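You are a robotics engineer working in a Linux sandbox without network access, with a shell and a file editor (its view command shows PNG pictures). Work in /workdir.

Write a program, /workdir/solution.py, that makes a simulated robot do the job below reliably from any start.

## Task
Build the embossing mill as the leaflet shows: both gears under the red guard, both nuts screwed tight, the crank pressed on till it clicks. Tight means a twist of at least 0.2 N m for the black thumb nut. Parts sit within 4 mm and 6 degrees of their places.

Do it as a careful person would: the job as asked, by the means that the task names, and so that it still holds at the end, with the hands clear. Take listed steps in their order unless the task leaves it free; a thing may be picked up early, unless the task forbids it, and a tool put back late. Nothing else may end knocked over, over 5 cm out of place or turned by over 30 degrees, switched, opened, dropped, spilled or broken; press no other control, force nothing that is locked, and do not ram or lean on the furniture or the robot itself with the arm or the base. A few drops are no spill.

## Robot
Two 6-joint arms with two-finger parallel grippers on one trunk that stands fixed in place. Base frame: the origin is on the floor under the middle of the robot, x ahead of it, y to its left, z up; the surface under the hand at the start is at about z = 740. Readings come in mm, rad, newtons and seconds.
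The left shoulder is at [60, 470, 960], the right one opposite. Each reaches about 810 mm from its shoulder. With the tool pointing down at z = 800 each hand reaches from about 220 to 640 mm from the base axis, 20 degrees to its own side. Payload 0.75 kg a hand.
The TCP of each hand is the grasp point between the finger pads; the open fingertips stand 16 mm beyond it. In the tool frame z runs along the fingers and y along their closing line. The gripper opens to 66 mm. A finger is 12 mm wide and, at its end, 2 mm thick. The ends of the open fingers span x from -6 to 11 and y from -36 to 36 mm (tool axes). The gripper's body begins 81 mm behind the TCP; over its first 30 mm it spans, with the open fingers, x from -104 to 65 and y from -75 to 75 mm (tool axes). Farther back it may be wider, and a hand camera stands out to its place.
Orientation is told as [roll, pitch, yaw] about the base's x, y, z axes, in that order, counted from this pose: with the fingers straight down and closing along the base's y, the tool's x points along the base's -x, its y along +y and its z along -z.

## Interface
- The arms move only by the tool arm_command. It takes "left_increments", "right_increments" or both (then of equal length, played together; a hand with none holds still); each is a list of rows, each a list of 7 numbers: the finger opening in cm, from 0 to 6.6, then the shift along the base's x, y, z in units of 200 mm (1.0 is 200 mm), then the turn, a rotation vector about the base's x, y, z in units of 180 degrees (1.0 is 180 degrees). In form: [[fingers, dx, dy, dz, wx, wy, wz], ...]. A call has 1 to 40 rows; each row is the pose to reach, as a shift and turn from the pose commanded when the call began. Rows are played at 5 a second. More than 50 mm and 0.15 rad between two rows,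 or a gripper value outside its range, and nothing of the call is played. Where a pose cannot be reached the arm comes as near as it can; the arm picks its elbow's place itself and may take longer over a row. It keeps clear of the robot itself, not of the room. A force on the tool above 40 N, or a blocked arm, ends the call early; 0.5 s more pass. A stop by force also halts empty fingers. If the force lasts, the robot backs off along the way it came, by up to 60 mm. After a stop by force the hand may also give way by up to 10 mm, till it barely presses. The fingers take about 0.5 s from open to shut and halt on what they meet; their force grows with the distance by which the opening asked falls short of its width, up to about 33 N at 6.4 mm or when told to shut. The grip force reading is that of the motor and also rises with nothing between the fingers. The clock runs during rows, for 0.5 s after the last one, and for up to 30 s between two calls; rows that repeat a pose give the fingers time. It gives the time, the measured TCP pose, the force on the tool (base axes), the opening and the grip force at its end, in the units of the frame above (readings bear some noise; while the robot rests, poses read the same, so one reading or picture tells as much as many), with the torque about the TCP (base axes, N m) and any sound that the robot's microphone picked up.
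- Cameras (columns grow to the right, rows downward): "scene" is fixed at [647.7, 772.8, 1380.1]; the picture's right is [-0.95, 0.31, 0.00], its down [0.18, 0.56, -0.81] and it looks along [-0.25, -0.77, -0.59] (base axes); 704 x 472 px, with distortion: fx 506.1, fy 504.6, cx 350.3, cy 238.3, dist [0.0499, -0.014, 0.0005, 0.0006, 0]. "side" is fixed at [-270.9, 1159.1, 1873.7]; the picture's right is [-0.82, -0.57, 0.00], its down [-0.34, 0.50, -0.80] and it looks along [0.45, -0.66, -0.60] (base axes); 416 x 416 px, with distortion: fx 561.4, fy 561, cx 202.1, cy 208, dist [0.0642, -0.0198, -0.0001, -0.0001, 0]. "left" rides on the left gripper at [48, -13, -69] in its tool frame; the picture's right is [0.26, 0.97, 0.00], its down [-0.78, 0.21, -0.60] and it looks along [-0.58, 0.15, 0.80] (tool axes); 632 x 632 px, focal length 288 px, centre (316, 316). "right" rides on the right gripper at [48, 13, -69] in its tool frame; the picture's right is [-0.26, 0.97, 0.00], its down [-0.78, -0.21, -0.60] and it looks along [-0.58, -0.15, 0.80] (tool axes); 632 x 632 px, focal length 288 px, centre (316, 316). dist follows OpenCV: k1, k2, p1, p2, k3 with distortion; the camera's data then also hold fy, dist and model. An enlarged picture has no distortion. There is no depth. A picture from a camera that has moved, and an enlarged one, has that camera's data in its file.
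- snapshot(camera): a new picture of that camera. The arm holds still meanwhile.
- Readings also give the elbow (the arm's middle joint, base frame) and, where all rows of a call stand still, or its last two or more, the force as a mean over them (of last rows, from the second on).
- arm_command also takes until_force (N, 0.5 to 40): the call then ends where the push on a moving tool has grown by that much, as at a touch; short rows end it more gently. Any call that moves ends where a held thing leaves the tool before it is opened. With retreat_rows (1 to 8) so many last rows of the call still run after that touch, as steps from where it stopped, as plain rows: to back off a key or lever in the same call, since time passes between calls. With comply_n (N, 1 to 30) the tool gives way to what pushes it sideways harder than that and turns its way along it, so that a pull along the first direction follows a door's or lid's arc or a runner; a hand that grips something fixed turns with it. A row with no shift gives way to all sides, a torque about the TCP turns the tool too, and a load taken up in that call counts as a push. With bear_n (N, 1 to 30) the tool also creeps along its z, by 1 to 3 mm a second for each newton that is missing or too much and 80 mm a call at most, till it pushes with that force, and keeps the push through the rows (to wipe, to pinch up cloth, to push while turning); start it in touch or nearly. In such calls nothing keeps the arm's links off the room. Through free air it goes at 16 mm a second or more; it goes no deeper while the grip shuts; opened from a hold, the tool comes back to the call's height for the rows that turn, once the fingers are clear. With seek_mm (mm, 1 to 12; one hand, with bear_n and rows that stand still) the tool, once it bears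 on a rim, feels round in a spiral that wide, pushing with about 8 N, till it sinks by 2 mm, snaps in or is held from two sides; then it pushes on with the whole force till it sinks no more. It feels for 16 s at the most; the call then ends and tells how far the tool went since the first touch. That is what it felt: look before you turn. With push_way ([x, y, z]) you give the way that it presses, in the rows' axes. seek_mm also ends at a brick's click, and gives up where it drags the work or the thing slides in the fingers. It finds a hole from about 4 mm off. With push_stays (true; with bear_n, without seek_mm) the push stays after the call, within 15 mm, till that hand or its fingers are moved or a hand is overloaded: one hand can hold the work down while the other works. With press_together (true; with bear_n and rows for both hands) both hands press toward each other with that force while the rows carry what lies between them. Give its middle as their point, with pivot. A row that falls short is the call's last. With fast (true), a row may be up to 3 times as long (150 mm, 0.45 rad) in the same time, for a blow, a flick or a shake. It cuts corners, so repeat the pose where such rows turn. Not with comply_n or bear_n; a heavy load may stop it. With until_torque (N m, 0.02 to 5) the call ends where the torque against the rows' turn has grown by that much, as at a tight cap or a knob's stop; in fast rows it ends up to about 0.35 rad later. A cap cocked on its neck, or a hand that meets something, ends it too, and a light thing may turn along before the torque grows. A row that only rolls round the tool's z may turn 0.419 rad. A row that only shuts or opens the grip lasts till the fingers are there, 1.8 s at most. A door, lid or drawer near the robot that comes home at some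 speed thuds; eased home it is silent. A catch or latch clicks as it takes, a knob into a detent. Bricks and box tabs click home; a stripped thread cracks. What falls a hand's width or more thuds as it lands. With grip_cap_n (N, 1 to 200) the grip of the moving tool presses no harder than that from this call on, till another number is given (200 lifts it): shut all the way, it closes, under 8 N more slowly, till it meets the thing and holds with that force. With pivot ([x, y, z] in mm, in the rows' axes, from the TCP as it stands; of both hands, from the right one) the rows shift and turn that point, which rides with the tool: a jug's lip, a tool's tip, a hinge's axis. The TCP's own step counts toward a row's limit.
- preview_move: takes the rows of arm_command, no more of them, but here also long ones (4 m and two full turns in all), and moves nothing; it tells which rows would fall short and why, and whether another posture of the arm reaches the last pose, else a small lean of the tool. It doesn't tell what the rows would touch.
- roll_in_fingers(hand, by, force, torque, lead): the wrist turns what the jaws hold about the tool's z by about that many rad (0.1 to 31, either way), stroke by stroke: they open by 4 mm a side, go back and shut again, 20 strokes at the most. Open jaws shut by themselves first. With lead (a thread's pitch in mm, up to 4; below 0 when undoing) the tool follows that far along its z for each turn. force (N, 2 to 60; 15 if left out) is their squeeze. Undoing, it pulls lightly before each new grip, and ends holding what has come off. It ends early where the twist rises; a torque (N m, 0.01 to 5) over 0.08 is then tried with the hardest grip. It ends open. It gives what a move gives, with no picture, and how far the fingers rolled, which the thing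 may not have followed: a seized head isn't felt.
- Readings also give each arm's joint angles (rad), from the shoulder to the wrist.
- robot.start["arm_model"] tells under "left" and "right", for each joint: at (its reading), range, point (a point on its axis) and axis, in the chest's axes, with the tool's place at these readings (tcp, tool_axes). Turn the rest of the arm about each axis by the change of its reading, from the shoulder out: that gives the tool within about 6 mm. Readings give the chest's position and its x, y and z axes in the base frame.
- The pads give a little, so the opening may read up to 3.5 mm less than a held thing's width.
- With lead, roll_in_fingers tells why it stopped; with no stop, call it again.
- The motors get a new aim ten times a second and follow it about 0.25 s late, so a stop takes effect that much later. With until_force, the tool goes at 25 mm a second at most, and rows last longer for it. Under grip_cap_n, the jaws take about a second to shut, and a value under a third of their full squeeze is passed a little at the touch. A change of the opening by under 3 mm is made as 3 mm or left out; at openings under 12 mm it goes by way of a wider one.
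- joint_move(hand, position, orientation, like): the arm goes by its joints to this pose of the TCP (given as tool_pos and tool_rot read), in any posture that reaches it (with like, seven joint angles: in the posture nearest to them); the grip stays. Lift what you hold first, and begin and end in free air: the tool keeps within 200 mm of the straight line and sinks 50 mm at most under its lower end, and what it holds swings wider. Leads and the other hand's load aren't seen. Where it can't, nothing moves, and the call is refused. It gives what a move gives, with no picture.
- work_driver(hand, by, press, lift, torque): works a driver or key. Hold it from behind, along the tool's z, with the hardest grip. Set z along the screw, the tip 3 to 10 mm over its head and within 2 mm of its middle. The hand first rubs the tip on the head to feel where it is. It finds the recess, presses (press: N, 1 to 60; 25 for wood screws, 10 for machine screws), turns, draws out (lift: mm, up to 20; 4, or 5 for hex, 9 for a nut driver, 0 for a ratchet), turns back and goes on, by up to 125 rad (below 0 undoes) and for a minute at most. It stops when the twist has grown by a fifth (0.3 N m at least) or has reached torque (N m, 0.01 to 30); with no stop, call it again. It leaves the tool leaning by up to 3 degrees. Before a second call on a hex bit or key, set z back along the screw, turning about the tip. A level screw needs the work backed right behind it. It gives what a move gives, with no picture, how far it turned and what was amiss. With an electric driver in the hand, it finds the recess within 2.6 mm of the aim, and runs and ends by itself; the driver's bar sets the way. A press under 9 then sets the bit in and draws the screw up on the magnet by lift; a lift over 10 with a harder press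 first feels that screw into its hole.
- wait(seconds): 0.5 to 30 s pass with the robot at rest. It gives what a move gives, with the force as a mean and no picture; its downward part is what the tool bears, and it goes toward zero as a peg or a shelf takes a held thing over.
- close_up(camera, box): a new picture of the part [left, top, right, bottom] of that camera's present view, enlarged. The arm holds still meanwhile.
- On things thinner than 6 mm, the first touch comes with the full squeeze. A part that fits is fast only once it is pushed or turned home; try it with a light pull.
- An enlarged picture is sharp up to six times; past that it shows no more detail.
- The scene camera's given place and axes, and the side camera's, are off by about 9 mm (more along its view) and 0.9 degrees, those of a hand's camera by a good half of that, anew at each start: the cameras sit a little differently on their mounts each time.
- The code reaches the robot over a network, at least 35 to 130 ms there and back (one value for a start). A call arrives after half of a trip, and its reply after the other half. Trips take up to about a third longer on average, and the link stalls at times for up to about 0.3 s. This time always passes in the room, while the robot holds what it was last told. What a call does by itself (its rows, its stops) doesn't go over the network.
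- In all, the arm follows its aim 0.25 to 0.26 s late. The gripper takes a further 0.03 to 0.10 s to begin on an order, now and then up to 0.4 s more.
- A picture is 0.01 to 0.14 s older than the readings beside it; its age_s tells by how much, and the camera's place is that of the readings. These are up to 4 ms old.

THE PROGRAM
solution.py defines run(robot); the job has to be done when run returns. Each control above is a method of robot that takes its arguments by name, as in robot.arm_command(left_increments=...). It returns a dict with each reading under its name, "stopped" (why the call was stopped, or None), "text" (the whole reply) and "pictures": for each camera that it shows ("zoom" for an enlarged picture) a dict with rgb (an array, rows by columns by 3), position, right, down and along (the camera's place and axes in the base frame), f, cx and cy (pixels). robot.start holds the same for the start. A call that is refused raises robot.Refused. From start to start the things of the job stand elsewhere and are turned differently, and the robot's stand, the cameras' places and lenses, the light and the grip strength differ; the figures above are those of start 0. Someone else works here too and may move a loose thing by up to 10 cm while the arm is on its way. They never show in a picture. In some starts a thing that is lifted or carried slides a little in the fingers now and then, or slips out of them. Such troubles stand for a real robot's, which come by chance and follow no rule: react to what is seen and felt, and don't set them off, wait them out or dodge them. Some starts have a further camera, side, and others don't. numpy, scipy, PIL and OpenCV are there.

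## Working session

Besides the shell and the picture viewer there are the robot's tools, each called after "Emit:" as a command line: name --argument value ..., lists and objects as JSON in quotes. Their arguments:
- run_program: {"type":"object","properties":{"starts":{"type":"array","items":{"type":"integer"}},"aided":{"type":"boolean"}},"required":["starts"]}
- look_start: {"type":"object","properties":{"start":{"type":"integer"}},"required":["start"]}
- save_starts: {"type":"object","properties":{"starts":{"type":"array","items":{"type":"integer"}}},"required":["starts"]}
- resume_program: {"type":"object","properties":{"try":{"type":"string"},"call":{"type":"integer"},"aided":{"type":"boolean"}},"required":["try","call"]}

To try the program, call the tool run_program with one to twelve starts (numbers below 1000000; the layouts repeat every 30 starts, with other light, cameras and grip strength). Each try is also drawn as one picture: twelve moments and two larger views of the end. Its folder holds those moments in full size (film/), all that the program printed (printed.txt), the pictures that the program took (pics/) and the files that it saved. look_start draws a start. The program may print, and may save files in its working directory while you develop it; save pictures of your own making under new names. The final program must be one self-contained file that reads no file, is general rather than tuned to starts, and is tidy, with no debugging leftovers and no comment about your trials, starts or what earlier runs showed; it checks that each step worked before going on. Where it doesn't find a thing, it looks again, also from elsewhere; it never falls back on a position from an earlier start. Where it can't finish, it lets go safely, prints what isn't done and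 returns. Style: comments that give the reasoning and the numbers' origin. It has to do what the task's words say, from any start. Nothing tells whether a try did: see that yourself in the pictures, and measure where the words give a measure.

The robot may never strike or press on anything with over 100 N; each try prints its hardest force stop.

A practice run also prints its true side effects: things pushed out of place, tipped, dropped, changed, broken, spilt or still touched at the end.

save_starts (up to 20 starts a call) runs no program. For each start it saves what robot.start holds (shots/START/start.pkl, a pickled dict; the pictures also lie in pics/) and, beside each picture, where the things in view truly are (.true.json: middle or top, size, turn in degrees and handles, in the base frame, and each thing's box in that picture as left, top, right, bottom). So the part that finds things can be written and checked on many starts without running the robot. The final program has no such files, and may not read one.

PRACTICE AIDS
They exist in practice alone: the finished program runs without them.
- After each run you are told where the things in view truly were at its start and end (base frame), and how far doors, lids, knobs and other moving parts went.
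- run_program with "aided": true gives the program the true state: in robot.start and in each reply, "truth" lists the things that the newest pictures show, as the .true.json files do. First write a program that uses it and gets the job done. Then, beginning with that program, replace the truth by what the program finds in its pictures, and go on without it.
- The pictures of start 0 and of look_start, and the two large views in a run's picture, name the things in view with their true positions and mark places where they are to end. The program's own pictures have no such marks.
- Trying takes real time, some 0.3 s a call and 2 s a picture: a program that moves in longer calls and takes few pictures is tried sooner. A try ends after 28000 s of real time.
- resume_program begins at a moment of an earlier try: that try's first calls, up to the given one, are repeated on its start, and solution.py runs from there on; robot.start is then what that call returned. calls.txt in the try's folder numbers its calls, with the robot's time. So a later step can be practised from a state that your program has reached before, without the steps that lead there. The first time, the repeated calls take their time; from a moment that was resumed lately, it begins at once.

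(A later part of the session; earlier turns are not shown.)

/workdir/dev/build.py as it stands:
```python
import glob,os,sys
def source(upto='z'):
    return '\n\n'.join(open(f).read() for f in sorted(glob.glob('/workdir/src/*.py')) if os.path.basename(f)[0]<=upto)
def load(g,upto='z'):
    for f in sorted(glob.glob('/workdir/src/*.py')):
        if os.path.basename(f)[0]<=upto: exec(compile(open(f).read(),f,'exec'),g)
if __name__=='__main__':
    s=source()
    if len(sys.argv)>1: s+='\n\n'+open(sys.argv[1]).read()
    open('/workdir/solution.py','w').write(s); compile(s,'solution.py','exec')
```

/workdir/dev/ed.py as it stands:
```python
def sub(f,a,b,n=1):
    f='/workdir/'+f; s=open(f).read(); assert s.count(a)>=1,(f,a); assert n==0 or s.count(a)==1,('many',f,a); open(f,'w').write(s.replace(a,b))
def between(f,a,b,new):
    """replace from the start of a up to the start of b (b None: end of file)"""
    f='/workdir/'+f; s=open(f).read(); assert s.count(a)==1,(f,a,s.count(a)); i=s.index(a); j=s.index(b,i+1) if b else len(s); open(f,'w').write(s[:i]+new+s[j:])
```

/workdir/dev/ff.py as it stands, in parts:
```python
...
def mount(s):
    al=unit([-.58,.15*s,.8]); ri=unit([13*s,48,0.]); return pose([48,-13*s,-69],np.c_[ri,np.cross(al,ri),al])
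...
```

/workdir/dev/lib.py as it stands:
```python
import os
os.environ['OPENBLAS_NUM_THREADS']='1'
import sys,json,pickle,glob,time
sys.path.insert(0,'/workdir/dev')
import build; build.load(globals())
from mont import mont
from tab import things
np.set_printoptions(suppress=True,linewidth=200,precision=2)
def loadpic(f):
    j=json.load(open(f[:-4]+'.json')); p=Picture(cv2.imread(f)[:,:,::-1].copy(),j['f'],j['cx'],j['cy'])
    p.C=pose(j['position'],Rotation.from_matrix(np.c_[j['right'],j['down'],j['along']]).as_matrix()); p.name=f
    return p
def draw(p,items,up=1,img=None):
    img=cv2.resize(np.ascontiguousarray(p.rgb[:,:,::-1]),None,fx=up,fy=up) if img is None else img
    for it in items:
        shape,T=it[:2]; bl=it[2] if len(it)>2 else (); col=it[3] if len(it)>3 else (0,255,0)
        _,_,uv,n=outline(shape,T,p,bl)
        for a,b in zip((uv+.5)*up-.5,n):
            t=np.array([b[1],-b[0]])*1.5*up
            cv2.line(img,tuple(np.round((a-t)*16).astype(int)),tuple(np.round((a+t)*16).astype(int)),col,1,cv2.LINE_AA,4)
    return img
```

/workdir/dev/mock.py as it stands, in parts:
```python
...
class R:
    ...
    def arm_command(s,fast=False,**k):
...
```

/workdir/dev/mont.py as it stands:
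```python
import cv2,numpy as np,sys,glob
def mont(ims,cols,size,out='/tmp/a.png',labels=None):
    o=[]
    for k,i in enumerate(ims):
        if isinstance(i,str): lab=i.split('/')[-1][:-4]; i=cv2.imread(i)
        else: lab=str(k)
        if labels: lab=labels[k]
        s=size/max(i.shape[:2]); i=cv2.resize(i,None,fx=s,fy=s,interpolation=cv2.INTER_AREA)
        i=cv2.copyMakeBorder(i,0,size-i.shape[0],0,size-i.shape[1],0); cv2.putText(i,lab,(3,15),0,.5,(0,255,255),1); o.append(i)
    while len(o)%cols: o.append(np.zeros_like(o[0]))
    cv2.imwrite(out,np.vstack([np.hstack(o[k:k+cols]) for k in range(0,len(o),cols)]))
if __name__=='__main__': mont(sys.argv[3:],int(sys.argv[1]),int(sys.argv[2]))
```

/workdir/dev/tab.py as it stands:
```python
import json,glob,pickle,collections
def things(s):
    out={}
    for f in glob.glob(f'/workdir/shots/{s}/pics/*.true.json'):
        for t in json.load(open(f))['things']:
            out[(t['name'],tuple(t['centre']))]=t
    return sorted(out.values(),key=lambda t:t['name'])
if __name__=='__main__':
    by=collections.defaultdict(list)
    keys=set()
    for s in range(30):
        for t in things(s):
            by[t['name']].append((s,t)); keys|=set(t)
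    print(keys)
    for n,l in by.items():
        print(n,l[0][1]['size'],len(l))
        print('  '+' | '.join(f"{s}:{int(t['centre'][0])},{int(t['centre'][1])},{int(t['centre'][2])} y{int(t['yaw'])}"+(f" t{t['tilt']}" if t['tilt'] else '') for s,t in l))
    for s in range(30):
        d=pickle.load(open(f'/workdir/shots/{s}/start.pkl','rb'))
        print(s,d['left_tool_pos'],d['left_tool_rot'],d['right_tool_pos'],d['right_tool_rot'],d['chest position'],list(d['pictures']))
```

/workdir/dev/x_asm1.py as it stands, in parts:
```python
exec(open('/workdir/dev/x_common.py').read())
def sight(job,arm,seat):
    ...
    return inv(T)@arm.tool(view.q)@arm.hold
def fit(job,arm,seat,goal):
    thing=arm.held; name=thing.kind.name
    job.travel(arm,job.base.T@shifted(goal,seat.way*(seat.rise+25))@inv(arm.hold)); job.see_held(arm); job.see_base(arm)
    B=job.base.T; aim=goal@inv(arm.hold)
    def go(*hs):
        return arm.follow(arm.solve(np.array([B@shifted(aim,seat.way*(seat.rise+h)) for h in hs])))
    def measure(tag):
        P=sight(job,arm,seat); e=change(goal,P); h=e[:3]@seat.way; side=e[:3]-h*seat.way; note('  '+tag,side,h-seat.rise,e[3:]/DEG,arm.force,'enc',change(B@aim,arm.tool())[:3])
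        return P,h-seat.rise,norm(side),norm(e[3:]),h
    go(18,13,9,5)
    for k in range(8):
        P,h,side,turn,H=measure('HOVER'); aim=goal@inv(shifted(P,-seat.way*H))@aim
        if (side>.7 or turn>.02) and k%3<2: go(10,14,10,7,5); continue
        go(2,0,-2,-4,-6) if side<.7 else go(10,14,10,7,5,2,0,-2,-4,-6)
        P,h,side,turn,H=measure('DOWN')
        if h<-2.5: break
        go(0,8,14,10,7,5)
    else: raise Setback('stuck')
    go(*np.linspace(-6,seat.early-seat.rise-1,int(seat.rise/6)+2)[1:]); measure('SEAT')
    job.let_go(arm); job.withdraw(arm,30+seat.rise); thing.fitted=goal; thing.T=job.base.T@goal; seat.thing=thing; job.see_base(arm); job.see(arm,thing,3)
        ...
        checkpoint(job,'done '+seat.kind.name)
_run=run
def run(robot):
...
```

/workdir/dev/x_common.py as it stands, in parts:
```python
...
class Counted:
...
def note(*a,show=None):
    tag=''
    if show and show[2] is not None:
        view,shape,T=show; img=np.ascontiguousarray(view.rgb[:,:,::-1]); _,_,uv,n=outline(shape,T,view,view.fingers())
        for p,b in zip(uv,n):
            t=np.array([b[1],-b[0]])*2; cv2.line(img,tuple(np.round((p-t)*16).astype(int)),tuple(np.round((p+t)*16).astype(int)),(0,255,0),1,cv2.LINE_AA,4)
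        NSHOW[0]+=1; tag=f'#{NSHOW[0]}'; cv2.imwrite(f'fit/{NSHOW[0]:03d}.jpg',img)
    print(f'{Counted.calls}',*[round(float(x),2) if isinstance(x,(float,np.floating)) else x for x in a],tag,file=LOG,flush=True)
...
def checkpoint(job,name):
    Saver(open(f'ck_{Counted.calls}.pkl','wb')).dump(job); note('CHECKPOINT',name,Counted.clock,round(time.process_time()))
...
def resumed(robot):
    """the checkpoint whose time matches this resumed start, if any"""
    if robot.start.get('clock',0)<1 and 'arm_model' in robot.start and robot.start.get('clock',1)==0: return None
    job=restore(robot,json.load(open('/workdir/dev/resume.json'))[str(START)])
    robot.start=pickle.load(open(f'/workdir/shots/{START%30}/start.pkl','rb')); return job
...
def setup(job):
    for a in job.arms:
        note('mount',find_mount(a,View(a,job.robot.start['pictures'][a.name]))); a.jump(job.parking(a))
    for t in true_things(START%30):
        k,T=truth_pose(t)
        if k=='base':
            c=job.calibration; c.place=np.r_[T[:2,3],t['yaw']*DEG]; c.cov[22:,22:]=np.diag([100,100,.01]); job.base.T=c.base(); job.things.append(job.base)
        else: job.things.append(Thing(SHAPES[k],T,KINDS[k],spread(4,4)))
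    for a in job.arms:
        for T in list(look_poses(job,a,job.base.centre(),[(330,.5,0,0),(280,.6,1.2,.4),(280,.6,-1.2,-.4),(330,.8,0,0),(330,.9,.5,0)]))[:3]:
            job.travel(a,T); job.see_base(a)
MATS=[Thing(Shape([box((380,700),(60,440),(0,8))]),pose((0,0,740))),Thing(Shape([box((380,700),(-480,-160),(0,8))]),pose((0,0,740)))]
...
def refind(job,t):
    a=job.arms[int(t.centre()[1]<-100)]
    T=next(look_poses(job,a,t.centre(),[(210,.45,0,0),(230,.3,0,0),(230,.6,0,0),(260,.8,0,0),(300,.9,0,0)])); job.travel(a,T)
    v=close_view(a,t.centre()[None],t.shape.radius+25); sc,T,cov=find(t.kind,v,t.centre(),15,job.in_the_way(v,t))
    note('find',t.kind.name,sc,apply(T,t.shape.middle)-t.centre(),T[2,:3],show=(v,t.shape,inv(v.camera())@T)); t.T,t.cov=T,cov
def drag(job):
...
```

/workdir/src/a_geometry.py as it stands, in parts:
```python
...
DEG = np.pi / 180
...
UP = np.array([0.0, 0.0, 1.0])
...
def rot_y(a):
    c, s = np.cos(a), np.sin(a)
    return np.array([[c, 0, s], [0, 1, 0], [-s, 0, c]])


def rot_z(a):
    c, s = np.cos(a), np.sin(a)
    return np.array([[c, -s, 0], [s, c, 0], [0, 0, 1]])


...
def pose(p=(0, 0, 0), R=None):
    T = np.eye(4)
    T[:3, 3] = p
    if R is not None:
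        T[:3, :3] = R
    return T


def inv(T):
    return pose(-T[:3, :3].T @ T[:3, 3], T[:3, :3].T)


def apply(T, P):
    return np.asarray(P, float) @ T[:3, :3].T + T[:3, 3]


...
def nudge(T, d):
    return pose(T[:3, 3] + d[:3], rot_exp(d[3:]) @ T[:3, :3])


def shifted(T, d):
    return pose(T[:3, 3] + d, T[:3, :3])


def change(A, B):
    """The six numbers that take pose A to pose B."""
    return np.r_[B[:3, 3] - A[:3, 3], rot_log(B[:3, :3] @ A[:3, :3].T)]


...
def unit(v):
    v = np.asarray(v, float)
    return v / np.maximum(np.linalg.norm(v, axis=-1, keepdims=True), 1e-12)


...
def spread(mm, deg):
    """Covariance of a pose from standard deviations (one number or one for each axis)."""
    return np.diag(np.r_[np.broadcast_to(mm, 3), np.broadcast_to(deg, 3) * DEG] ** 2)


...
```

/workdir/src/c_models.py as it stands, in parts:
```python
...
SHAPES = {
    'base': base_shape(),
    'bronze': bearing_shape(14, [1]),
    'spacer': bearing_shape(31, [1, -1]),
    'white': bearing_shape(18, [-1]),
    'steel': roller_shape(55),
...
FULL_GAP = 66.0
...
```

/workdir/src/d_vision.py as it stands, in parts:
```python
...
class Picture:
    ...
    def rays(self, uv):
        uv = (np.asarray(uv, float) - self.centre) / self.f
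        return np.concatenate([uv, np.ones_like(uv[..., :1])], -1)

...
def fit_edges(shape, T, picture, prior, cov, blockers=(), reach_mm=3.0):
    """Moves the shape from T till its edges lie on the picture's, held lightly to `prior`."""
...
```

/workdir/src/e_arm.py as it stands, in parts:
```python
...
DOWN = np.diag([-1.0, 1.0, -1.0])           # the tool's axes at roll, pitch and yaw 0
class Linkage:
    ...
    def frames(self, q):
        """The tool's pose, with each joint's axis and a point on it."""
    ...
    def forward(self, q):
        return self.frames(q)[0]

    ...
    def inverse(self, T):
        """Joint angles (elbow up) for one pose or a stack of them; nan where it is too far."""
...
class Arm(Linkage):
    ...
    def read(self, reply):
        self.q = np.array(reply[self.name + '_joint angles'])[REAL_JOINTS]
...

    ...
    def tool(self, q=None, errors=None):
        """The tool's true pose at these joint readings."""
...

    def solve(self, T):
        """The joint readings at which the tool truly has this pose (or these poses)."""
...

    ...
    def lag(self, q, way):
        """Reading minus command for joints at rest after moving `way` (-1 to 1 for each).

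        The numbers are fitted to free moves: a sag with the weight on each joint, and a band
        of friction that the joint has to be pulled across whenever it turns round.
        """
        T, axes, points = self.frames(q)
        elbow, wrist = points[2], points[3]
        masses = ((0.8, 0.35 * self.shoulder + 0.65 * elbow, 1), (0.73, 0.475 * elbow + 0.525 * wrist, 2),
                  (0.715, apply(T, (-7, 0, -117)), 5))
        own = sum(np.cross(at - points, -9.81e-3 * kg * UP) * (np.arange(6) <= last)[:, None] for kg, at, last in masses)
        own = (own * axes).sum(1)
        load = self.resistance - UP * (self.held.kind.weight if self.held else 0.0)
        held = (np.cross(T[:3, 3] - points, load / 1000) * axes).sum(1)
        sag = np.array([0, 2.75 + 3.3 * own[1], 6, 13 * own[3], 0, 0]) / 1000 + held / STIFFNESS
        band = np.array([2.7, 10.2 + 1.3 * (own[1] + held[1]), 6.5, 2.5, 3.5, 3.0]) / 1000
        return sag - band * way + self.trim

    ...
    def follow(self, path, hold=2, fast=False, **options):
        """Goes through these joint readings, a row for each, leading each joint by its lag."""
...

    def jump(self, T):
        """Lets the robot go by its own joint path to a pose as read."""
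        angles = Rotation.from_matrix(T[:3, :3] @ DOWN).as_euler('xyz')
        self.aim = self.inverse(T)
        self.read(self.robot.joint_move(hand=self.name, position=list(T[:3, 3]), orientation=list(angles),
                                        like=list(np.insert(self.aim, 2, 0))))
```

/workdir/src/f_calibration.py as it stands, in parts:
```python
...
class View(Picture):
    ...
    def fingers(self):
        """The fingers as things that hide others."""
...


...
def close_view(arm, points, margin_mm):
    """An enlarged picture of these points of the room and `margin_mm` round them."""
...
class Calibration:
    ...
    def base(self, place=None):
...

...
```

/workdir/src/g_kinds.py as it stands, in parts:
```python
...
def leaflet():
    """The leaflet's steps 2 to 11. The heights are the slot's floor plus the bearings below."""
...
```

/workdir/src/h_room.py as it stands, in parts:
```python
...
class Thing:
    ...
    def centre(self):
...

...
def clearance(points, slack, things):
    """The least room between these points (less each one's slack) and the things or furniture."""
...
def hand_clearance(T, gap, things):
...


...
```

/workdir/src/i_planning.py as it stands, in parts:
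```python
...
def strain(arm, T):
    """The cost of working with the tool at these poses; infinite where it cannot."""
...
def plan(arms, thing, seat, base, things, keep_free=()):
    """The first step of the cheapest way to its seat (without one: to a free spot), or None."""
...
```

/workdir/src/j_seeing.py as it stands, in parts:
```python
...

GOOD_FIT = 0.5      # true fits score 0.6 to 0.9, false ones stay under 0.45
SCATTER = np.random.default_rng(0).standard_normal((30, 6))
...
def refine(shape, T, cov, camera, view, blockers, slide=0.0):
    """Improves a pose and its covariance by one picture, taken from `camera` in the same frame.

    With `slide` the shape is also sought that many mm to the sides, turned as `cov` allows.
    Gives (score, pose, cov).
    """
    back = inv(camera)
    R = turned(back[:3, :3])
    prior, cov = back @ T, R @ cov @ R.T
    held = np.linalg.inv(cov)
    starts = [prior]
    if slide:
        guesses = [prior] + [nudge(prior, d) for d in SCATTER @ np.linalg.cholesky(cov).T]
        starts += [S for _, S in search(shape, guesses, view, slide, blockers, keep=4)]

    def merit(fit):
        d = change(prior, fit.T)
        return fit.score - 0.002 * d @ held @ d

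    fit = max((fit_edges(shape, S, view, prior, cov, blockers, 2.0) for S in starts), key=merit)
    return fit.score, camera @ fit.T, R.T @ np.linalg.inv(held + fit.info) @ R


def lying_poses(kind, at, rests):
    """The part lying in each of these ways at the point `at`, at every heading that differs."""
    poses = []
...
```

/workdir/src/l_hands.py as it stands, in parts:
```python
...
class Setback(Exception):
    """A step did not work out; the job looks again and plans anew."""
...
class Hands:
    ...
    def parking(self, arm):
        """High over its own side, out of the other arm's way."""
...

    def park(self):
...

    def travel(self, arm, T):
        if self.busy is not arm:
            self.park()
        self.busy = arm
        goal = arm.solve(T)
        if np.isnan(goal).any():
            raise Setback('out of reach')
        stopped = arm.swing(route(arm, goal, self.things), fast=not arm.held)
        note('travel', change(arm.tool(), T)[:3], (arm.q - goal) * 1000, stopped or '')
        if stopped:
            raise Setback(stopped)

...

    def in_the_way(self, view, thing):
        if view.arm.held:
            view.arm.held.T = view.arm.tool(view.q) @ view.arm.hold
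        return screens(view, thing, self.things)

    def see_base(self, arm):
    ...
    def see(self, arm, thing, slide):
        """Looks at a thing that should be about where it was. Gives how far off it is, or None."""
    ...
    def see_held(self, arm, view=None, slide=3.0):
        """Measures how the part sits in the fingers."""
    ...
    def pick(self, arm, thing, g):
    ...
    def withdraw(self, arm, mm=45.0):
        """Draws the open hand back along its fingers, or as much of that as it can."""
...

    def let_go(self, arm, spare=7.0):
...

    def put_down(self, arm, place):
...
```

View /tmp/a.png

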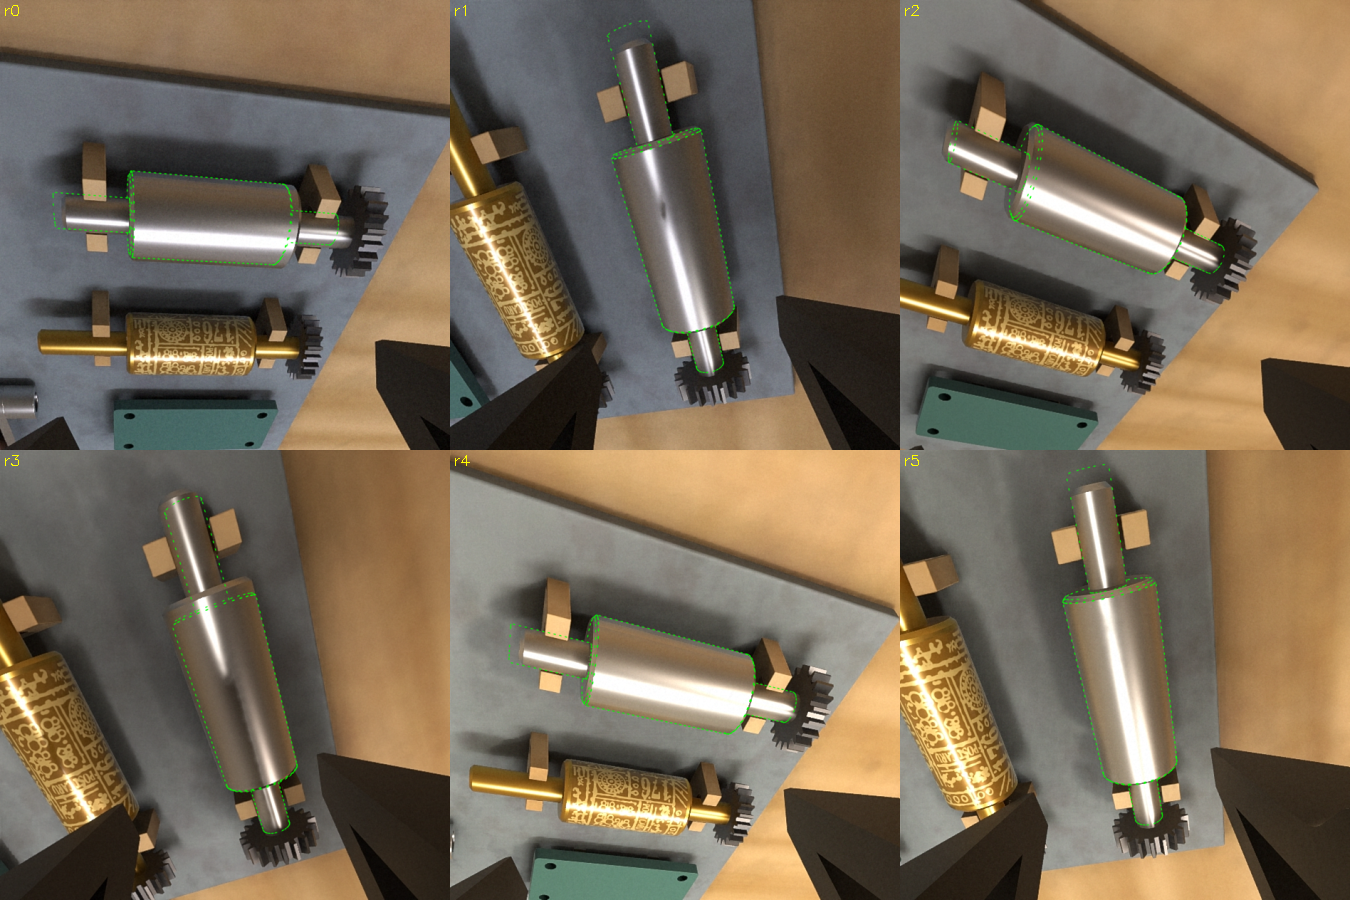

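```bash
cd /workdir; python3 - <<'E'
import sys; sys.path.insert(0,'/workdir/dev')
from ed import *
sub('src/j_seeing.py','''    fit = max((fit_edges(shape, S, view, prior, cov, blockers, 2.0) for S in starts), key=merit)
''','''    fit = max((fit_edges(shape, S, view, prior, cov, blockers, 2.0) for S in starts), key=merit)
    # Highlights and shadows make false edges close to the true ones, so a poor fit is shaken.
    for d in SCATTER[:12] @ np.linalg.cholesky(cov).T / 2:
        if slide and 0.25 < fit.score < 0.62:
            fit = max(fit, fit_edges(shape, nudge(fit.T, d), view, prior, cov, blockers, 1.2), key=merit)
''')
E
cat > /tmp/q6.py <<'E'
import sys; sys.path.insert(0,'/workdir/dev')
from lib import *
ims=[]
for s,call in((1,158),(1,160),(15,158),(15,160),(21,190),(21,192)):
    d=f'/workdir/runs/014_start{s}'; calls=[l.split() for l in open(d+'/calls.txt')]
    k=sum(1 for c in calls[:call] if c[-1] in('close_up','snapshot')); f=sorted(glob.glob(d+'/pics/*zoom.png'))[k-1]
    p=loadpic(f); p.camera=lambda:p.C
    t=[t for t in things(s) if 'steel' in t['name']][0]; at=np.array(t['centre']); at=apply(p.C,p.rays([316,316])*apply(inv(p.C),at)[2])
    R=rot_z(t['yaw']*DEG+np.pi/2); T=pose(at-R@SHAPES['steel'].middle,R)
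    t0=time.time(); sc,T,cov=refine(SHAPES['steel'],T,spread(5,4),p.C,p,[],15); print(s,call,round(sc,2),T[:3,3],T[:3,0],round(time.time()-t0,2))
    cv2.imwrite(f'/tmp/r{len(ims)}.png',draw(p,[(SHAPES['steel'],inv(p.C)@T)])); ims.append(f'/tmp/r{len(ims)}.png')
E
python3 /tmp/q6.py; python3 dev/mont.py 3 450 /tmp/r[0-5].png
```

```text
1 158 0.58 [ 453.03 -302.19  772.46] [ 0.03 -1.    0.  ] 0.18
1 160 0.61 [ 450.25 -304.3   771.08] [ 0.03 -1.   -0.02] 0.17
15 158 0.54 [ 419.28 -255.11  775.  ] [-0.1 -1.  -0. ] 0.21
15 160 0.33 [ 425.31 -256.06  765.81] [-0.11 -0.99  0.04] 0.18
21 190 0.43 [ 432.96 -290.8   756.91] [-0.11 -0.99  0.02] 0.18
21 192 0.56 [ 426.4  -288.72  756.49] [-0.1  -0.99  0.01] 0.18
```

View /tmp/a.png

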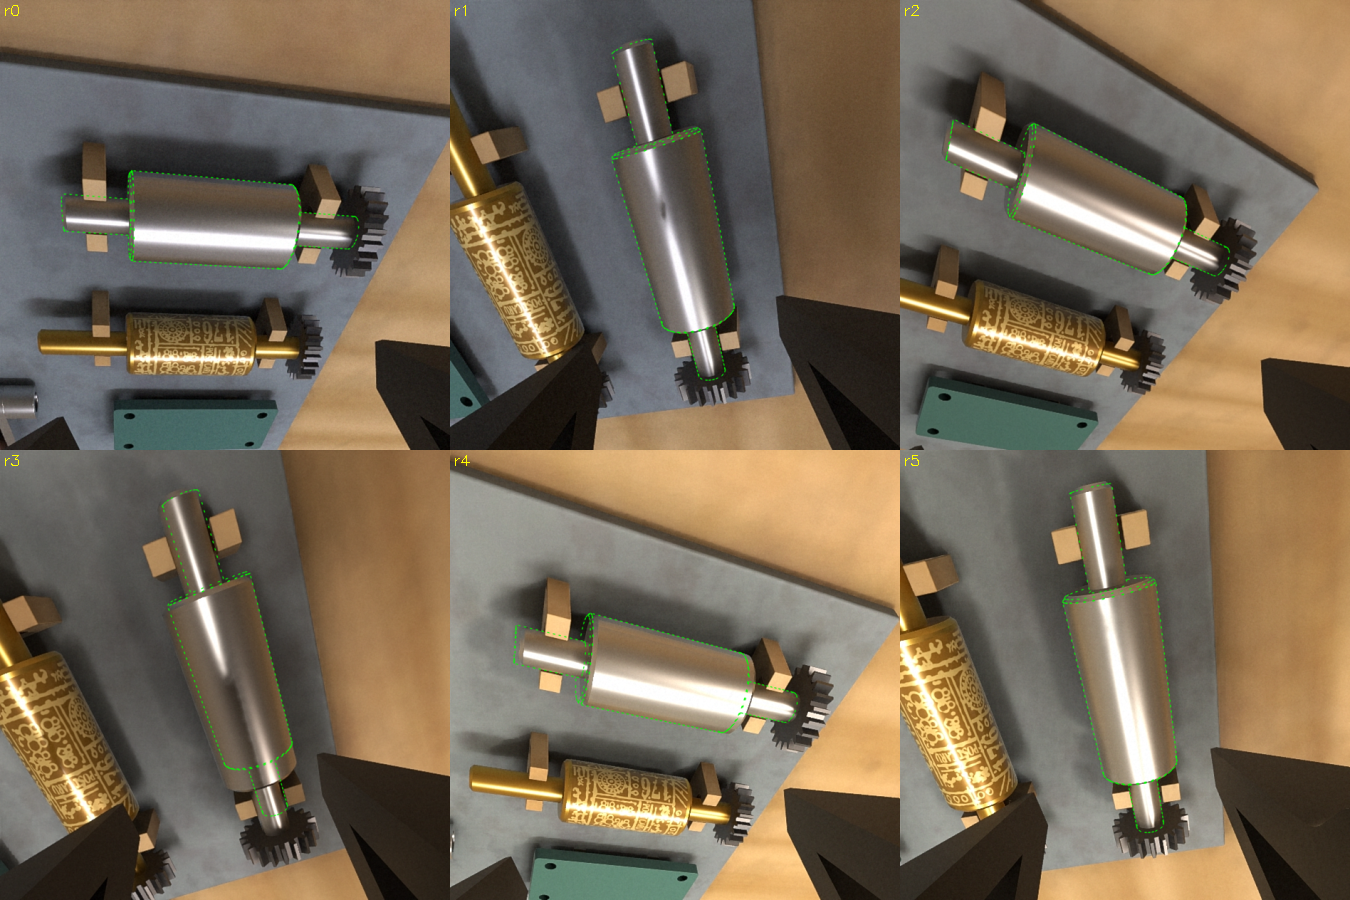

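```bash
cd /workdir; python3 - <<'E'
import sys; sys.path.insert(0,'/workdir/dev')
from ed import *
sub('dev/x_common.py',"if robot.start.get('clock',0)<1 and 'arm_model' in robot.start and robot.start.get('clock',1)==0: return None","if 'arm_model' in robot.start and robot.start.get('clock',1)==0: return None")
between('dev/x_asm1.py','def fit(job','_run=run','''def resync(arm): arm.jump(arm.forward(arm.q-arm.lag(arm.q,0)))
def feel(job,arm,way,n,mm):
    t=Counted.clock; T=arm.tool(); kw=dict(seek_mm=mm) if mm else {}
    r=arm.read(job.robot.arm_command(**{arm.name+'_increments':[[arm.opening/10,0,0,0,0,0,0]]*(2 if mm else 15)},bear_n=n,push_way=list(way),**kw))
    note('  FEEL',n,mm,'took',Counted.clock-t,change(T,arm.tool())[:3],change(T,arm.tool())[3:]/DEG,arm.force,arm.gap); q=arm.q; resync(arm); note('  resync',(arm.q-q)*1000)
def fit(job,arm,seat,goal,off=(0,0,0)):
    thing=arm.held; name=thing.kind.name
    job.travel(arm,job.base.T@shifted(goal,seat.way*(seat.rise+25))@inv(arm.hold)); job.see_held(arm); job.see_base(arm)
    B=job.base.T; aim=goal@inv(arm.hold); way=-B[:3,:3]@seat.way
    def go(*hs,**kw):
        return arm.follow(arm.solve(np.array([B@shifted(aim,seat.way*(seat.rise+h)) for h in hs])),**kw)
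    def measure(tag):
        nonlocal aim
        P=sight(job,arm,seat); e=change(goal,P); h=e[:3]@seat.way; side=e[:3]-h*seat.way; enc=change(B@aim,arm.tool())
        note('  '+tag,side,h-seat.rise,'left',h,e[3:]/DEG,arm.force,'enc',B[:3,:3].T@enc[:3])
        aim=goal@inv(P)@inv(B)@arm.tool()
        return h-seat.rise
    go(18,13,9,5); measure('HOVER')
    for k in range(4):
        aim=shifted(aim,np.array(off)*(k==0))
        go(8,10,7,4,2,0,-2,-4); h=measure('DOWN')
        if name=='nut': break
        if h>-3: feel(job,arm,way,5,3); h=measure('FELT')
        if h<-3: break
    else: raise Setback('stuck')
    if name=='nut':
        if h>-2: feel(job,arm,way,4,2); h=measure('FELT')
        for k in range(4):
            t=Counted.clock; T=arm.tool(); r=arm.read(job.robot.roll_in_fingers(hand=arm.name,by=25,force=15,torque=.3,lead=1.0)); note('  ROLL',Counted.clock-t,change(T,arm.tool())[:3],arm.q,arm.gap,{k:v for k,v in r.items() if k not in('text','pictures') and not k.startswith(('left','right','chest'))})
            thing.T=job.base.T@goal; thing.cov=spread((1,1,5),2); arm.held=None; arm.opening=arm.gap; job.see(arm,thing,6)
            if thing.T[2,3]<740+goal[2,3]+.7 and k: break
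        resync(arm)
    else:
        if name=='crank':
            for n in(8,14,20): feel(job,arm,way,n,0); measure('PRESSED')
        else:
            if h+seat.rise>25 and name in('steel','brass'): go(*np.linspace(h,20-seat.rise,6)[1:]); h=measure('MID')
            if h+seat.rise>seat.early+1.5: go(*np.linspace(h,seat.early-seat.rise-2,int((h+seat.rise)/6)+3)[1:]); measure('SEAT')
        job.let_go(arm)
    job.withdraw(arm,30+seat.rise); thing.fitted=goal; thing.T=job.base.T@goal; seat.thing=thing; job.see_base(arm); job.see(arm,thing,3)
def run(robot):
    robot=Counted(robot); job=resumed(robot)
    if not job:
        job=Hands(robot); job.seats=leaflet(); setup(job); checkpoint(job,'setup'); drag(job); checkpoint(job,'dragged')
    for seat in job.seats:
        if seat.thing: continue
        off=(1.5,2,0) if seat.kind.name=='spacer' else (0,0,0)
        for k in range(5):
            arm=job.busy
            if arm and arm.held:
                fit(job,arm,seat,min((seat.T@pose(R=R) for R in seat.kind.turns),key=lambda G:strain(arm,(job.base.T@G@inv(arm.hold))[None])[0]),off); break
            ts=[t for t in job.things if t.kind is seat.kind and t.fitted is None]
            t=min(ts,key=lambda t:(lambda s:s.cost if s else 99)(plan(job.arms,t,seat,job.base.T,job.things,MATS)))
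            if t.shape.radius<30: refind(job,t)
            st=plan(job.arms,t,seat,job.base.T,job.things,MATS); note('PLAN',seat.kind.name,st.cost,st.arm.name,st.final)
            job.pick(st.arm,t,st.grip)
            if st.final: checkpoint(job,'holding '+seat.kind.name); fit(job,st.arm,seat,st.goal,off); break
            job.put_down(st.arm,st.goal)
        checkpoint(job,'done '+seat.kind.name)
''')
sub('src/j_seeing.py','GOOD_FIT = 0.5 ','GOOD_FIT = 0.42')
E
echo '{"1":"/workdir/runs/014_start1/ck_194.pkl"}' > dev/resume.json; python3 dev/build.py dev/x_asm1.py
```

```text
(no output)
```

Emit:
resume_program --try "014_start1" --call 194

```text
start 1: the program ran to its end; ended at 485 s after 137 calls; force stops 0; side effects: none; picture: runs/015_start1/film.png
truly, at the start (base frame, mm): mill base middle [568.0, -47.0, 798.0], turned -86.0 degrees; bronze bearing middle [434.0, 168.0, 755.0], turned -135.0 degrees; bronze bearing middle [548.0, 150.0, 755.0], turned 116.0 degrees; black spacer bearing middle [302.0, 96.0, 755.0], turned -96.0 degrees; black spacer bearing middle [499.0, 265.0, 763.0], turned 175.0 degrees; white top bearing middle [433.0, 247.0, 757.0], turned 86.0 degrees; white top bearing middle [546.0, 248.0, 757.0], turned -37.0 degrees; plain steel roller middle [456.0, -300.0, 769.0], turned -179.0 degrees; engraved brass roller middle [523.0, -308.0, 769.0], turned -179.0 degrees; top plate middle [610.0, -287.0, 760.0], turned -89.0 degrees; feed table middle [642.0, 354.0, 778.0], turned 139.0 degrees; feed table middle [530.0, 335.0, 778.0], turned 159.0 degrees; gear guard middle [601.0, 112.0, 797.0], turned 16.0 degrees; black thumb nut middle [310.0, 157.0, 747.0], turned 180.0 degrees; black thumb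 nut middle [601.0, 288.0, 755.0], turned 169.0 degrees; crank middle [612.0, -418.0, 758.0], turned 1.0 degrees
truly, at the end (base frame, mm): mill base middle [322.0, 32.0, 798.0], turned -94.0 degrees; bronze bearing middle [318.0, -22.0, 783.0], turned -94.0 degrees; bronze bearing middle [324.0, 66.0, 783.0], turned 86.0 degrees; black spacer bearing middle [317.0, -22.0, 805.0], turned -94.0 degrees; black spacer bearing middle [324.0, 67.0, 805.0], turned -94.0 degrees; white top bearing middle [317.0, -21.0, 830.0], turned 86.0 degrees; white top bearing middle [324.0, 67.0, 830.0], turned -94.0 degrees; plain steel roller middle [322.0, 27.0, 790.0], turned -4.0 degrees; engraved brass roller middle [320.0, 20.0, 821.0], turned 176.0 degrees; top plate middle [320.0, 22.0, 844.0], turned -94.0 degrees; feed table middle [642.0, 354.0, 778.0], turned 139.0 degrees; feed table middle [530.0, 335.0, 778.0], turned 159.0 degrees; gear guard middle [601.0, 112.0, 797.0], turned 16.0 degrees; black thumb nut middle [275.0, 349.0, 747.0], turned -159.0 degrees; black thumb nut middle [601.0, 288.0, 755.0], turned 169.0 degrees; crank middle [611.0, -418.0, 758.0], turned 1.0 degrees
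EXC
```

```bash
cd /workdir; grep -v "surprise\|travel\|settle\| base \|gap\|held 0.[5-9]\|local 0.[5-9]\| see .* 0.[5-9].* \[.*\[.*\[\|holding" runs/015_start1/log.txt | cut -c1-260
```

```text
195     SAID arm_command  
199   HOVER [-0.8  1.5  0.0] 5.05 left 54.95 [ 0.2 -0.3 -0.2] [  5.2 -12.4   1.2] enc [-1.7 -0.2 55.3] 
201   DOWN [-0.0  2.2  0.0] 0.78 left 50.68 [ 0.1 -0.0 -0.0] [-7.4 14.6 -3.3] enc [-1.3 -0.0 50.0] 
202     SAID arm_command the left tool went since the first touch: [0.4, 3.3, -12.6] | stopped in row 2 (left hand): it sank and bears again, or is held from two sides; the commanded pose is now the measured one 
202   FEEL 5 3 took 13.0 [  1.3   0.0 -14.1] [-0.8 -0.3 -0.1] [-5.1 11.7 -2.0] 20.0 
203   resync [ 0.0  0.0  0.0  0.0  2.0 -1.0] 
204   FELT [-0.4  2.2  0.0] -11.71 left 38.19 [-7.3  0.3 -0.3] [ 3.2 -6.0  1.4] enc [-0.5  3.2 36.6] 
206   SEAT [-0.5  1.1  0.0] -49.0 left 0.9 [0.7 0.2 0.2] [ 0.3  1.9 -1.1] enc [-0.3  0.4  1.5] 
210 CHECKPOINT done spacer 292.1 4 
212 find spacer 0.74 [ 0.2  0.9 -1.2] [-0.0 -0.0  1.0] #13
212 PLAN spacer 0.03 left True 
226   HOVER [1.4 3.4 0.0] 5.12 left 55.02 [ 0.4 -0.1 -0.5] [ 5.3 -6.8  2.3] enc [ 1.6  1.3 56.5] 
228   DOWN [2.3 2.4 0.0] -1.91 left 47.99 [ 0.1 -0.5  0.5] [ 0.2 -2.3 -1.4] enc [-0.2  0.1 47.6] 
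229     SAID arm_command the left tool went since the first touch: [-1.9, 4.2, -49.8] 
229   FEEL 5 3 took 15.8 [ -1.5   2.7 -50.1] [-0.2  0.3 -0.8] [-1.3  0.4  8.7] 19.9 
230   resync [0.0 0.0 0.0 0.0 1.0 0.0] 
231   FELT [-0.6  0.6  0.0] -50.8 left -0.9 [ 0.8 -0.2 -0.2] [ 2.9 -4.1 -0.3] enc [-0.6  0.5 -2.1] 
235 CHECKPOINT done spacer 339.8 7 
235 PLAN brass 0.15 right True 
238 see brass 0.47 [ 2.4  1.7 -0.1] [0.2 1.7 0.6] [ 525.3 -303.3  768.9] #27
240 see brass 0.48 [-0.1 -1.3  0.2] [ 0.5  2.0 -0.1] [ 525.2 -304.6  769.0] #28
250 held 0.49 [ 0.4 -0.1 -0.1] [-0.0  0.8  0.3] 29.1 #32
250   HOVER [ 4.5 -2.4  0.0] 1.84 left 26.74 [-0.3 -1.4 -0.2] [-2.4 -3.9 -6.4] enc [ 4.2 -2.5 25.6] 
252   DOWN [ 5.3 -3.4  0.0] -8.55 left 16.35 [-0.5 -0.2  0.2] [-4.3 -4.0 -8.7] enc [ 5.2 -3.6 16.3] 
254   SEAT [ 1.4 -0.5  0.0] -24.48 left 0.42 [-0.0 -0.3 -0.2] [ 2.7  3.7 -1.7] enc [1.9 0.1 0.3] 
258 CHECKPOINT done brass 372.6 10 
261 find white 0.79 [-0.3  0.5 -1.1] [-0.0 -0.0  1.0] #40
261 PLAN white 1.21 left True 
274   HOVER [-0.8  0.5  0.0] 2.06 left 20.96 [ 0.2  0.0 -0.2] [  7.8 -15.4   1.1] enc [-0.8 -1.2 22.4] 
276   DOWN [ 1.0 -0.5  0.0] 0.24 left 19.14 [ 0.2 -0.2  0.2] [-4.4  7.5 -0.8] enc [ 0.4 -0.9 19.3] 
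277     SAID arm_command the left tool went since the first touch: [-0.6, 1.4, -13.1] | stopped in row 2 (left hand): it sank and bears again, or is held from two sides; the commanded pose is now the measured one 
277   FEEL 5 3 took 11.4 [  0.3   0.6 -16.3] [-1.2 -1.2 -0.3] [-6.1 11.0 -2.1] 20.0 
278   resync [ 0.0  0.0 -1.0  0.0  0.0  0.0] 
279   FELT [0.1 0.4 0.0] -14.66 left 4.24 [ 0.2 -0.2 -0.1] [-0.9  0.4 -1.8] enc [ 0.5 -0.2  3.1] 
283 CHECKPOINT done white 414.8 13 
285 find white 0.75 [-0.3  0.9 -1.6] [-0.0 -0.0  1.0] #54
285 PLAN white 0.63 left True 
299   HOVER [-0.4  1.7  0.0] 5.57 left 24.47 [ 0.2  0.0 -0.3] [-5.1  6.7 -2.7] enc [-0.1 -0.1 25.4] 
301   DOWN [ 0.7 -0.3  0.0] -1.03 left 17.87 [-0.3 -0.3  0.3] [-3.2  5.2 -1.6] enc [ 0.2  0.3 18.1] 
302     SAID arm_command the left tool went since the first touch: [-1.3, 1.9, -15.8] | stopped in row 2 (left hand): it sank and bears again, or is held from two sides; the commanded pose is now the measured one 
302   FEEL 5 3 took 9.7 [ -0.5   0.8 -17.5] [-0.8 -1.2 -0.4] [ 1.7 -2.3  2.8] 19.9 
303   resync [ 0.0  0.0  0.0  0.0  1.0 -2.0] 
304   FELT [-0.0  0.3  0.0] -16.61 left 2.29 [ 0.3  0.1 -0.2] [-1.7  4.2 -3.1] enc [-0.3 -0.8  0.4] 
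308 CHECKPOINT done white 454.4 16 
308 PLAN plate 0.67 right True 
323   HOVER [ 3.7 -2.0  0.0] 2.37 left 18.87 [ 0.1 -0.8  0.1] [-0.7 -2.6 -3.4] enc [ 3.8 -2.8 17.7] 
325   DOWN [ 0.6 -0.5  0.0] -3.35 left 13.15 [0.4 1.8 0.1] [ 2.4  4.4 -0.5] enc [ 1.4 -0.5 12.9] 
327   SEAT [ 0.5 -0.5  0.0] -16.27 left 0.23 [ 0.7 -0.1 -0.0] [ 1.6  3.0 -2.5] enc [ 0.2 -0.4 -0.5] 
331 CHECKPOINT done plate 484.7 18 
331 Traceback (most recent call last):
  File "solution.py", line 1699, in run
    try: _run(robot)
         ~~~~^^^^^^^
  File "solution.py", line 1691, in run
    if t.shape.radius<30: refind(job,t)
                          ~~~~~~^^^^^^^
  File "<string>", line 81, in refind
StopIteration
 
```

```bash
cd /workdir; cat > dev/fl2.py <<'E'
from lib import *
import sys
class R: start=pickle.load(open('/workdir/shots/15/start.pkl','rb'))
A={n:Arm(R,n) for n in('left','right')}
L=[dict(json.loads(l),run=f) for r in sys.argv[1:] for f in sorted(glob.glob(f'/workdir/runs/{r}_*/follow.txt')) for l in open(f)]
L=[l for l in L if not l['stop'] and not l['res']]
X=[];E=[]
for l in L:
    a=A[l['arm']]; q=np.array(l['goal']); T,axes,points=a.frames(q); elbow,wrist=points[2],points[3]
    masses=((0.8,0.35*a.shoulder+0.65*elbow,1),(0.73,0.475*elbow+0.525*wrist,2),(0.715,apply(T,(-7,0,-117)),5))
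    own=(sum(np.cross(at-points,-9.81e-3*kg*UP)*(np.arange(6)<=last)[:,None] for kg,at,last in masses)*axes).sum(1)
    held=(np.cross(T[:3,3]-points,-UP*l['w']/1000)*axes).sum(1)
    X.append((own,held,np.array(l['way']),l['arm']=='right')); E.append((np.array(l['q'])-q-np.array(l['trim']))*1000)
E=np.array(E); print(len(E))
for j in range(6):
    F=np.array([[1,o[j]-np.mean([x[0][j] for x in X]),h[j],w[j],w[j]*(o[j]-np.mean([x[0][j] for x in X])),r-.5] for o,h,w,r in X]); wt=np.ones(len(F))
    for _ in range(10):
        c=np.linalg.solve(F.T@(F*wt[:,None])+1e-2*np.eye(6),F.T@(wt*E[:,j])); r=E[:,j]-F@c; wt=1/(1+(r/5)**2)
    print(j,'own mean %.2f'%np.mean([x[0][j] for x in X]),'c,own,held,way,way*own,right',c,'mad %.1f -> %.1f'%(1.48*np.median(abs(E[:,j])),1.48*np.median(abs(r))))
np.set_printoptions(formatter=dict(float=lambda v:f'{v:5.1f}'))
for l,e,x in zip(L,E,X):
    if l['w']>.9: print(l['run'][14:25],l['c'],l['w'],x[2],e,round(l['goal'][2],2))
E
cd dev; python3 fl2.py 014 015
```

```text
313
0 own mean 0.00 c,own,held,way,way*own,right [-0.1   0.    0.   -0.16  0.   -0.3 ] mad 1.6 -> 1.6
1 own mean 6.80 c,own,held,way,way*own,right [-0.62 -0.04  0.15 -4.65 -0.71 -1.52] mad 7.2 -> 4.0
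2 own mean 2.96 c,own,held,way,way*own,right [ 2.03  1.37  4.8  -0.78  0.67  1.94] mad 5.3 -> 4.8
3 own mean 0.02 c,own,held,way,way*own,right [-0.5   3.79 12.01  0.43  0.48 -1.11] mad 2.8 -> 2.5
4 own mean 0.10 c,own,held,way,way*own,right [ -0.22   6.93 -53.6   -1.18   0.14  -1.83] mad 4.5 -> 3.7
5 own mean 0.00 c,own,held,way,way*own,right [-0.53  2.59  0.   -0.04 25.58 -0.17] mad 3.1 -> 3.1
014_start1/ 165 4.0 [  0.0  -1.0  -1.0   1.0   1.0  -1.0] [  0.4   7.0  -0.9  -2.7  -2.6   0.8] 1.83
014_start1/ 167 4.0 [  1.0   1.0  -1.0  -1.0  -1.0   1.0] [ -1.9  -3.4  -1.5  -1.3   6.0   0.5] 0.96
014_start1/ 170 4.0 [  1.0   1.0   1.0  -1.0  -1.0   1.0] [ -2.1   0.1  -2.0   1.0   4.5  -1.1] 0.95
014_start1/ 172 4.0 [  1.0   1.0   1.0  -1.0  -1.0   1.0] [ -2.0   8.0  -7.5   2.8   6.2  -1.7] 0.96
014_start1/ 174 4.0 [  0.0   1.0   1.0  -1.0  -1.0   1.0] [ -1.0   9.5   9.6   0.7  -3.0   0.3] 0.97
014_start1/ 176 4.0 [  0.0   1.0   1.0  -1.0  -1.0   1.0] [  0.1   0.9   8.5   2.5  -3.4  -0.0] 0.98
014_start1/ 178 4.0 [  0.0   1.0   1.0  -1.0  -1.0   1.0] [ -0.4 -14.5  -2.6   2.2  22.9  -2.9] 1.02
015_start1/ 244 4.0 [  0.0  -1.0  -1.0  -1.0   1.0   1.0] [  0.4 -10.3  25.0  -1.8 -14.9  -3.8] 1.42
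015_start1/ 246 4.0 [  1.0   1.0  -1.0  -1.0  -1.0   1.0] [  5.2 -15.1  28.4  -3.2 -15.9   1.1] 1.17
015_start1/ 249 4.0 [ -1.0   1.0   1.0   1.0  -1.0  -1.0] [  1.7  -6.6  25.8  -2.1 -10.0  -2.1] 1.19
015_start1/ 251 4.0 [ -1.0   1.0   1.0   1.0  -1.0  -1.0] [  2.1  -7.9  29.3  -0.0  -9.0  -0.2] 1.22
015_start1/ 253 4.0 [  1.0   1.0   1.0   1.0  -1.0  -1.0] [ -0.0 -15.8  22.4  -4.4 -17.0   1.6] 1.23
015_start1/ 317 1.0 [  0.0  -1.0  -1.0  -1.0   1.0   1.0] [ -1.7 -20.0  51.5  -6.3 -28.0  -9.5] 0.88
015_start1/ 319 1.0 [  1.0   1.0   1.0  -1.0  -1.0   1.0] [  9.0  -9.3  32.0  -9.2 -15.6   6.6] 1.13
015_start1/ 322 1.0 [ -1.0   1.0   1.0   1.0  -1.0  -1.0] [  4.4  -6.4  23.4  -8.0  -7.6   0.8] 1.17
015_start1/ 324 1.0 [ -1.0   1.0   1.0   1.0  -1.0  -1.0] [  1.0 -11.4  20.3  -3.6 -16.8   0.6] 1.19
015_start1/ 326 1.0 [  1.0   1.0   1.0   1.0  -1.0  -1.0] [  2.3  -9.3  12.6  -5.4 -12.2   4.4] 1.18
```

```bash
cd /workdir; head -2 runs/015_start1/calls.txt; tail -1 runs/015_start1/calls.txt; python3 - <<'E'
import sys; sys.path.insert(0,'/workdir/dev')
from ed import *
sub('src/e_arm.py',"band = np.array([2.7, 10.2 + 1.3 * (own[1] + held[1]), 6.5, 2.5, 3.5, 3.0]) / 1000","band = np.array([2.7, 10.0 + 1.8 * (own[1] + held[1]), 6.5, 2.5, 4.2, 3.0]) / 1000")
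sub('src/e_arm.py','''    def jump(self, T):
        """Lets the robot go by its own joint path to a pose as read."""
        angles = Rotation.from_matrix(T[:3, :3] @ DOWN).as_euler('xyz')
        self.aim = self.inverse(T)
''','''    def rest(self):
        """Sets the command anew to where the arm is: stops and feeling moves leave it unknown."""
        self.jump(self.q - self.lag(self.q, 0))

    def jump(self, aim):
        """Lets the robot go by its own path to a joint command."""
        self.aim, T = aim, self.forward(aim)
        angles = Rotation.from_matrix(T[:3, :3] @ DOWN).as_euler('xyz')
''')
sub('src/l_hands.py','''            self.park()
        self.busy = arm
''','''            self.park()
            arm.jump(arm.inverse(self.parking(arm)))    # a stop of either hand resets both commands
        self.busy = arm
''')
sub('src/l_hands.py','''    def in_the_way(self''','''    def viewpoints(self, point, distance, arms, avoid=None):
        """(cost, arm, tool pose) for looking at a point, best first; not along the way `avoid`."""
        options = []
        for arm in arms:
            heading = np.arctan2(*(point - arm.shoulder)[1::-1])
            for tilt, side, roll, far in itertools.product((0, 0.25, 0.5, 0.75), (-0.8, 0, 0.8), (-1.5, 0, 1.5), (1, 1.3, 1.7)):
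                R = rot_z(heading + side) @ rot_y(-tilt) @ rot_z(roll) @ DOWN
                # Seen 20 degrees off the tool's axis, a thing shows in front of the fingers.
                way = R @ unit((-0.1, 0, 1))
                T = pose(point - way * distance * far - R @ arm.mount[:3, 3], R)
                cost = 3 * (far - 1) + 3 * abs(np.arccos(-way[2]) - 0.5) + 0.3 * abs(roll) + 0.5 * (arm is not self.busy)
                options.append((cost + (0 if avoid is None else 30 * max(way @ avoid - 0.85, 0)), arm, T))
        costs = [cost + 0.5 * strain(arm, T[None])[0] for cost, arm, T in options]
        for k in np.argsort(costs)[:np.isfinite(costs).sum()]:
            _, arm, T = options[k]
            eye = apply(T, arm.mount[:3, 3])
            sight = np.linspace(eye, point + 45 * unit(eye - point), 30)
            if hand_clearance(T, FULL_GAP, self.things) > 15 and clearance(sight, np.zeros(30), self.things) > 6:
                yield arm, T

    def in_the_way(self''')
sub('src/l_hands.py','''"""(cost, arm, tool pose) for''','''"""(arm, tool pose) for''')
sub('src/l_hands.py',"# Seen 20 degrees off the tool's axis, a thing shows in front of the fingers.","# Seen nearly along the tool's axis, a thing shows clear of the fingers.")
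sub('dev/x_common.py',"a.jump(job.parking(a))","a.jump(a.inverse(job.parking(a)))")
between('dev/x_common.py',"    a=job.arms[int(t.centre()[1]<-100)]","    v=close_view(a,t.centre()[None]","    a,T=next(job.viewpoints(t.centre(),190,job.arms)); job.travel(a,T)\n")
sub('dev/x_asm1.py',"def resync(arm): arm.jump(arm.forward(arm.q-arm.lag(arm.q,0)))","def resync(arm): arm.rest()")
sub('dev/x_asm1.py',"go(8,10,7,4,2,0,-2,-4); h=measure('DOWN')","go(8,10,7,4,2,0,-2,-4,-6 if name!='nut' else -4); h=measure('DOWN')")
E
cat > /tmp/q7.py <<'E'
import sys; sys.path.insert(0,'/workdir/dev')
from lib import *
class R: start=pickle.load(open('/workdir/shots/15/start.pkl','rb'))
job=Hands(R)
for p in((275,349,747),(250,450,747),(760,300,750),(700,50,750),(610,-418,758),(300,20,800)):
    t0=time.time(); a,T=next(job.viewpoints(np.array(p,float),190,job.arms)); print(p,a.name,T[:3,3],T[:3,2],a.solve(T),round(time.time()-t0,2))
E
python3 /tmp/q7.py; echo '{"1":"/workdir/runs/015_start1/ck_331.pkl"}' > dev/resume.json; python3 dev/build.py dev/x_asm1.py
```

```text
1 1.8 s joint_move
2 3.4 s joint_move
331 485.0 s close_up
(275, 349, 747) left [280.06 361.07 870.52] [ 0.22 -0.12 -0.97] [ 0.45 -0.28  2.59  0.03  0.59 -0.09] 0.04
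(250, 450, 747) left [280.3  459.88 867.06] [ 0.  0. -1.] [ 0.05 -0.21  2.5  -0.    0.85 -0.06] 0.04
(760, 300, 750) left [701.83 344.94 850.13] [ 0.47 -0.11 -0.88] [0.18 0.88 0.96 0.04 0.8  1.43] 0.04
(700, 50, 750) left [641.34 124.31 830.41] [ 0.57 -0.37 -0.73] [0.53 0.88 1.13 0.1  0.38 1.36] 0.04
(610, -418, 758) right [ 579.34 -433.96  877.31] [ 0.48  0.05 -0.88] [ 0.06  0.4   1.74  0.03  0.51 -0.05] 0.04
(300, 20, 800) right [297.59 -14.48 919.31] [ 0.21  0.43 -0.88] [ 1.08  0.31  1.72  0.03  0.61 -0.05] 0.04
```

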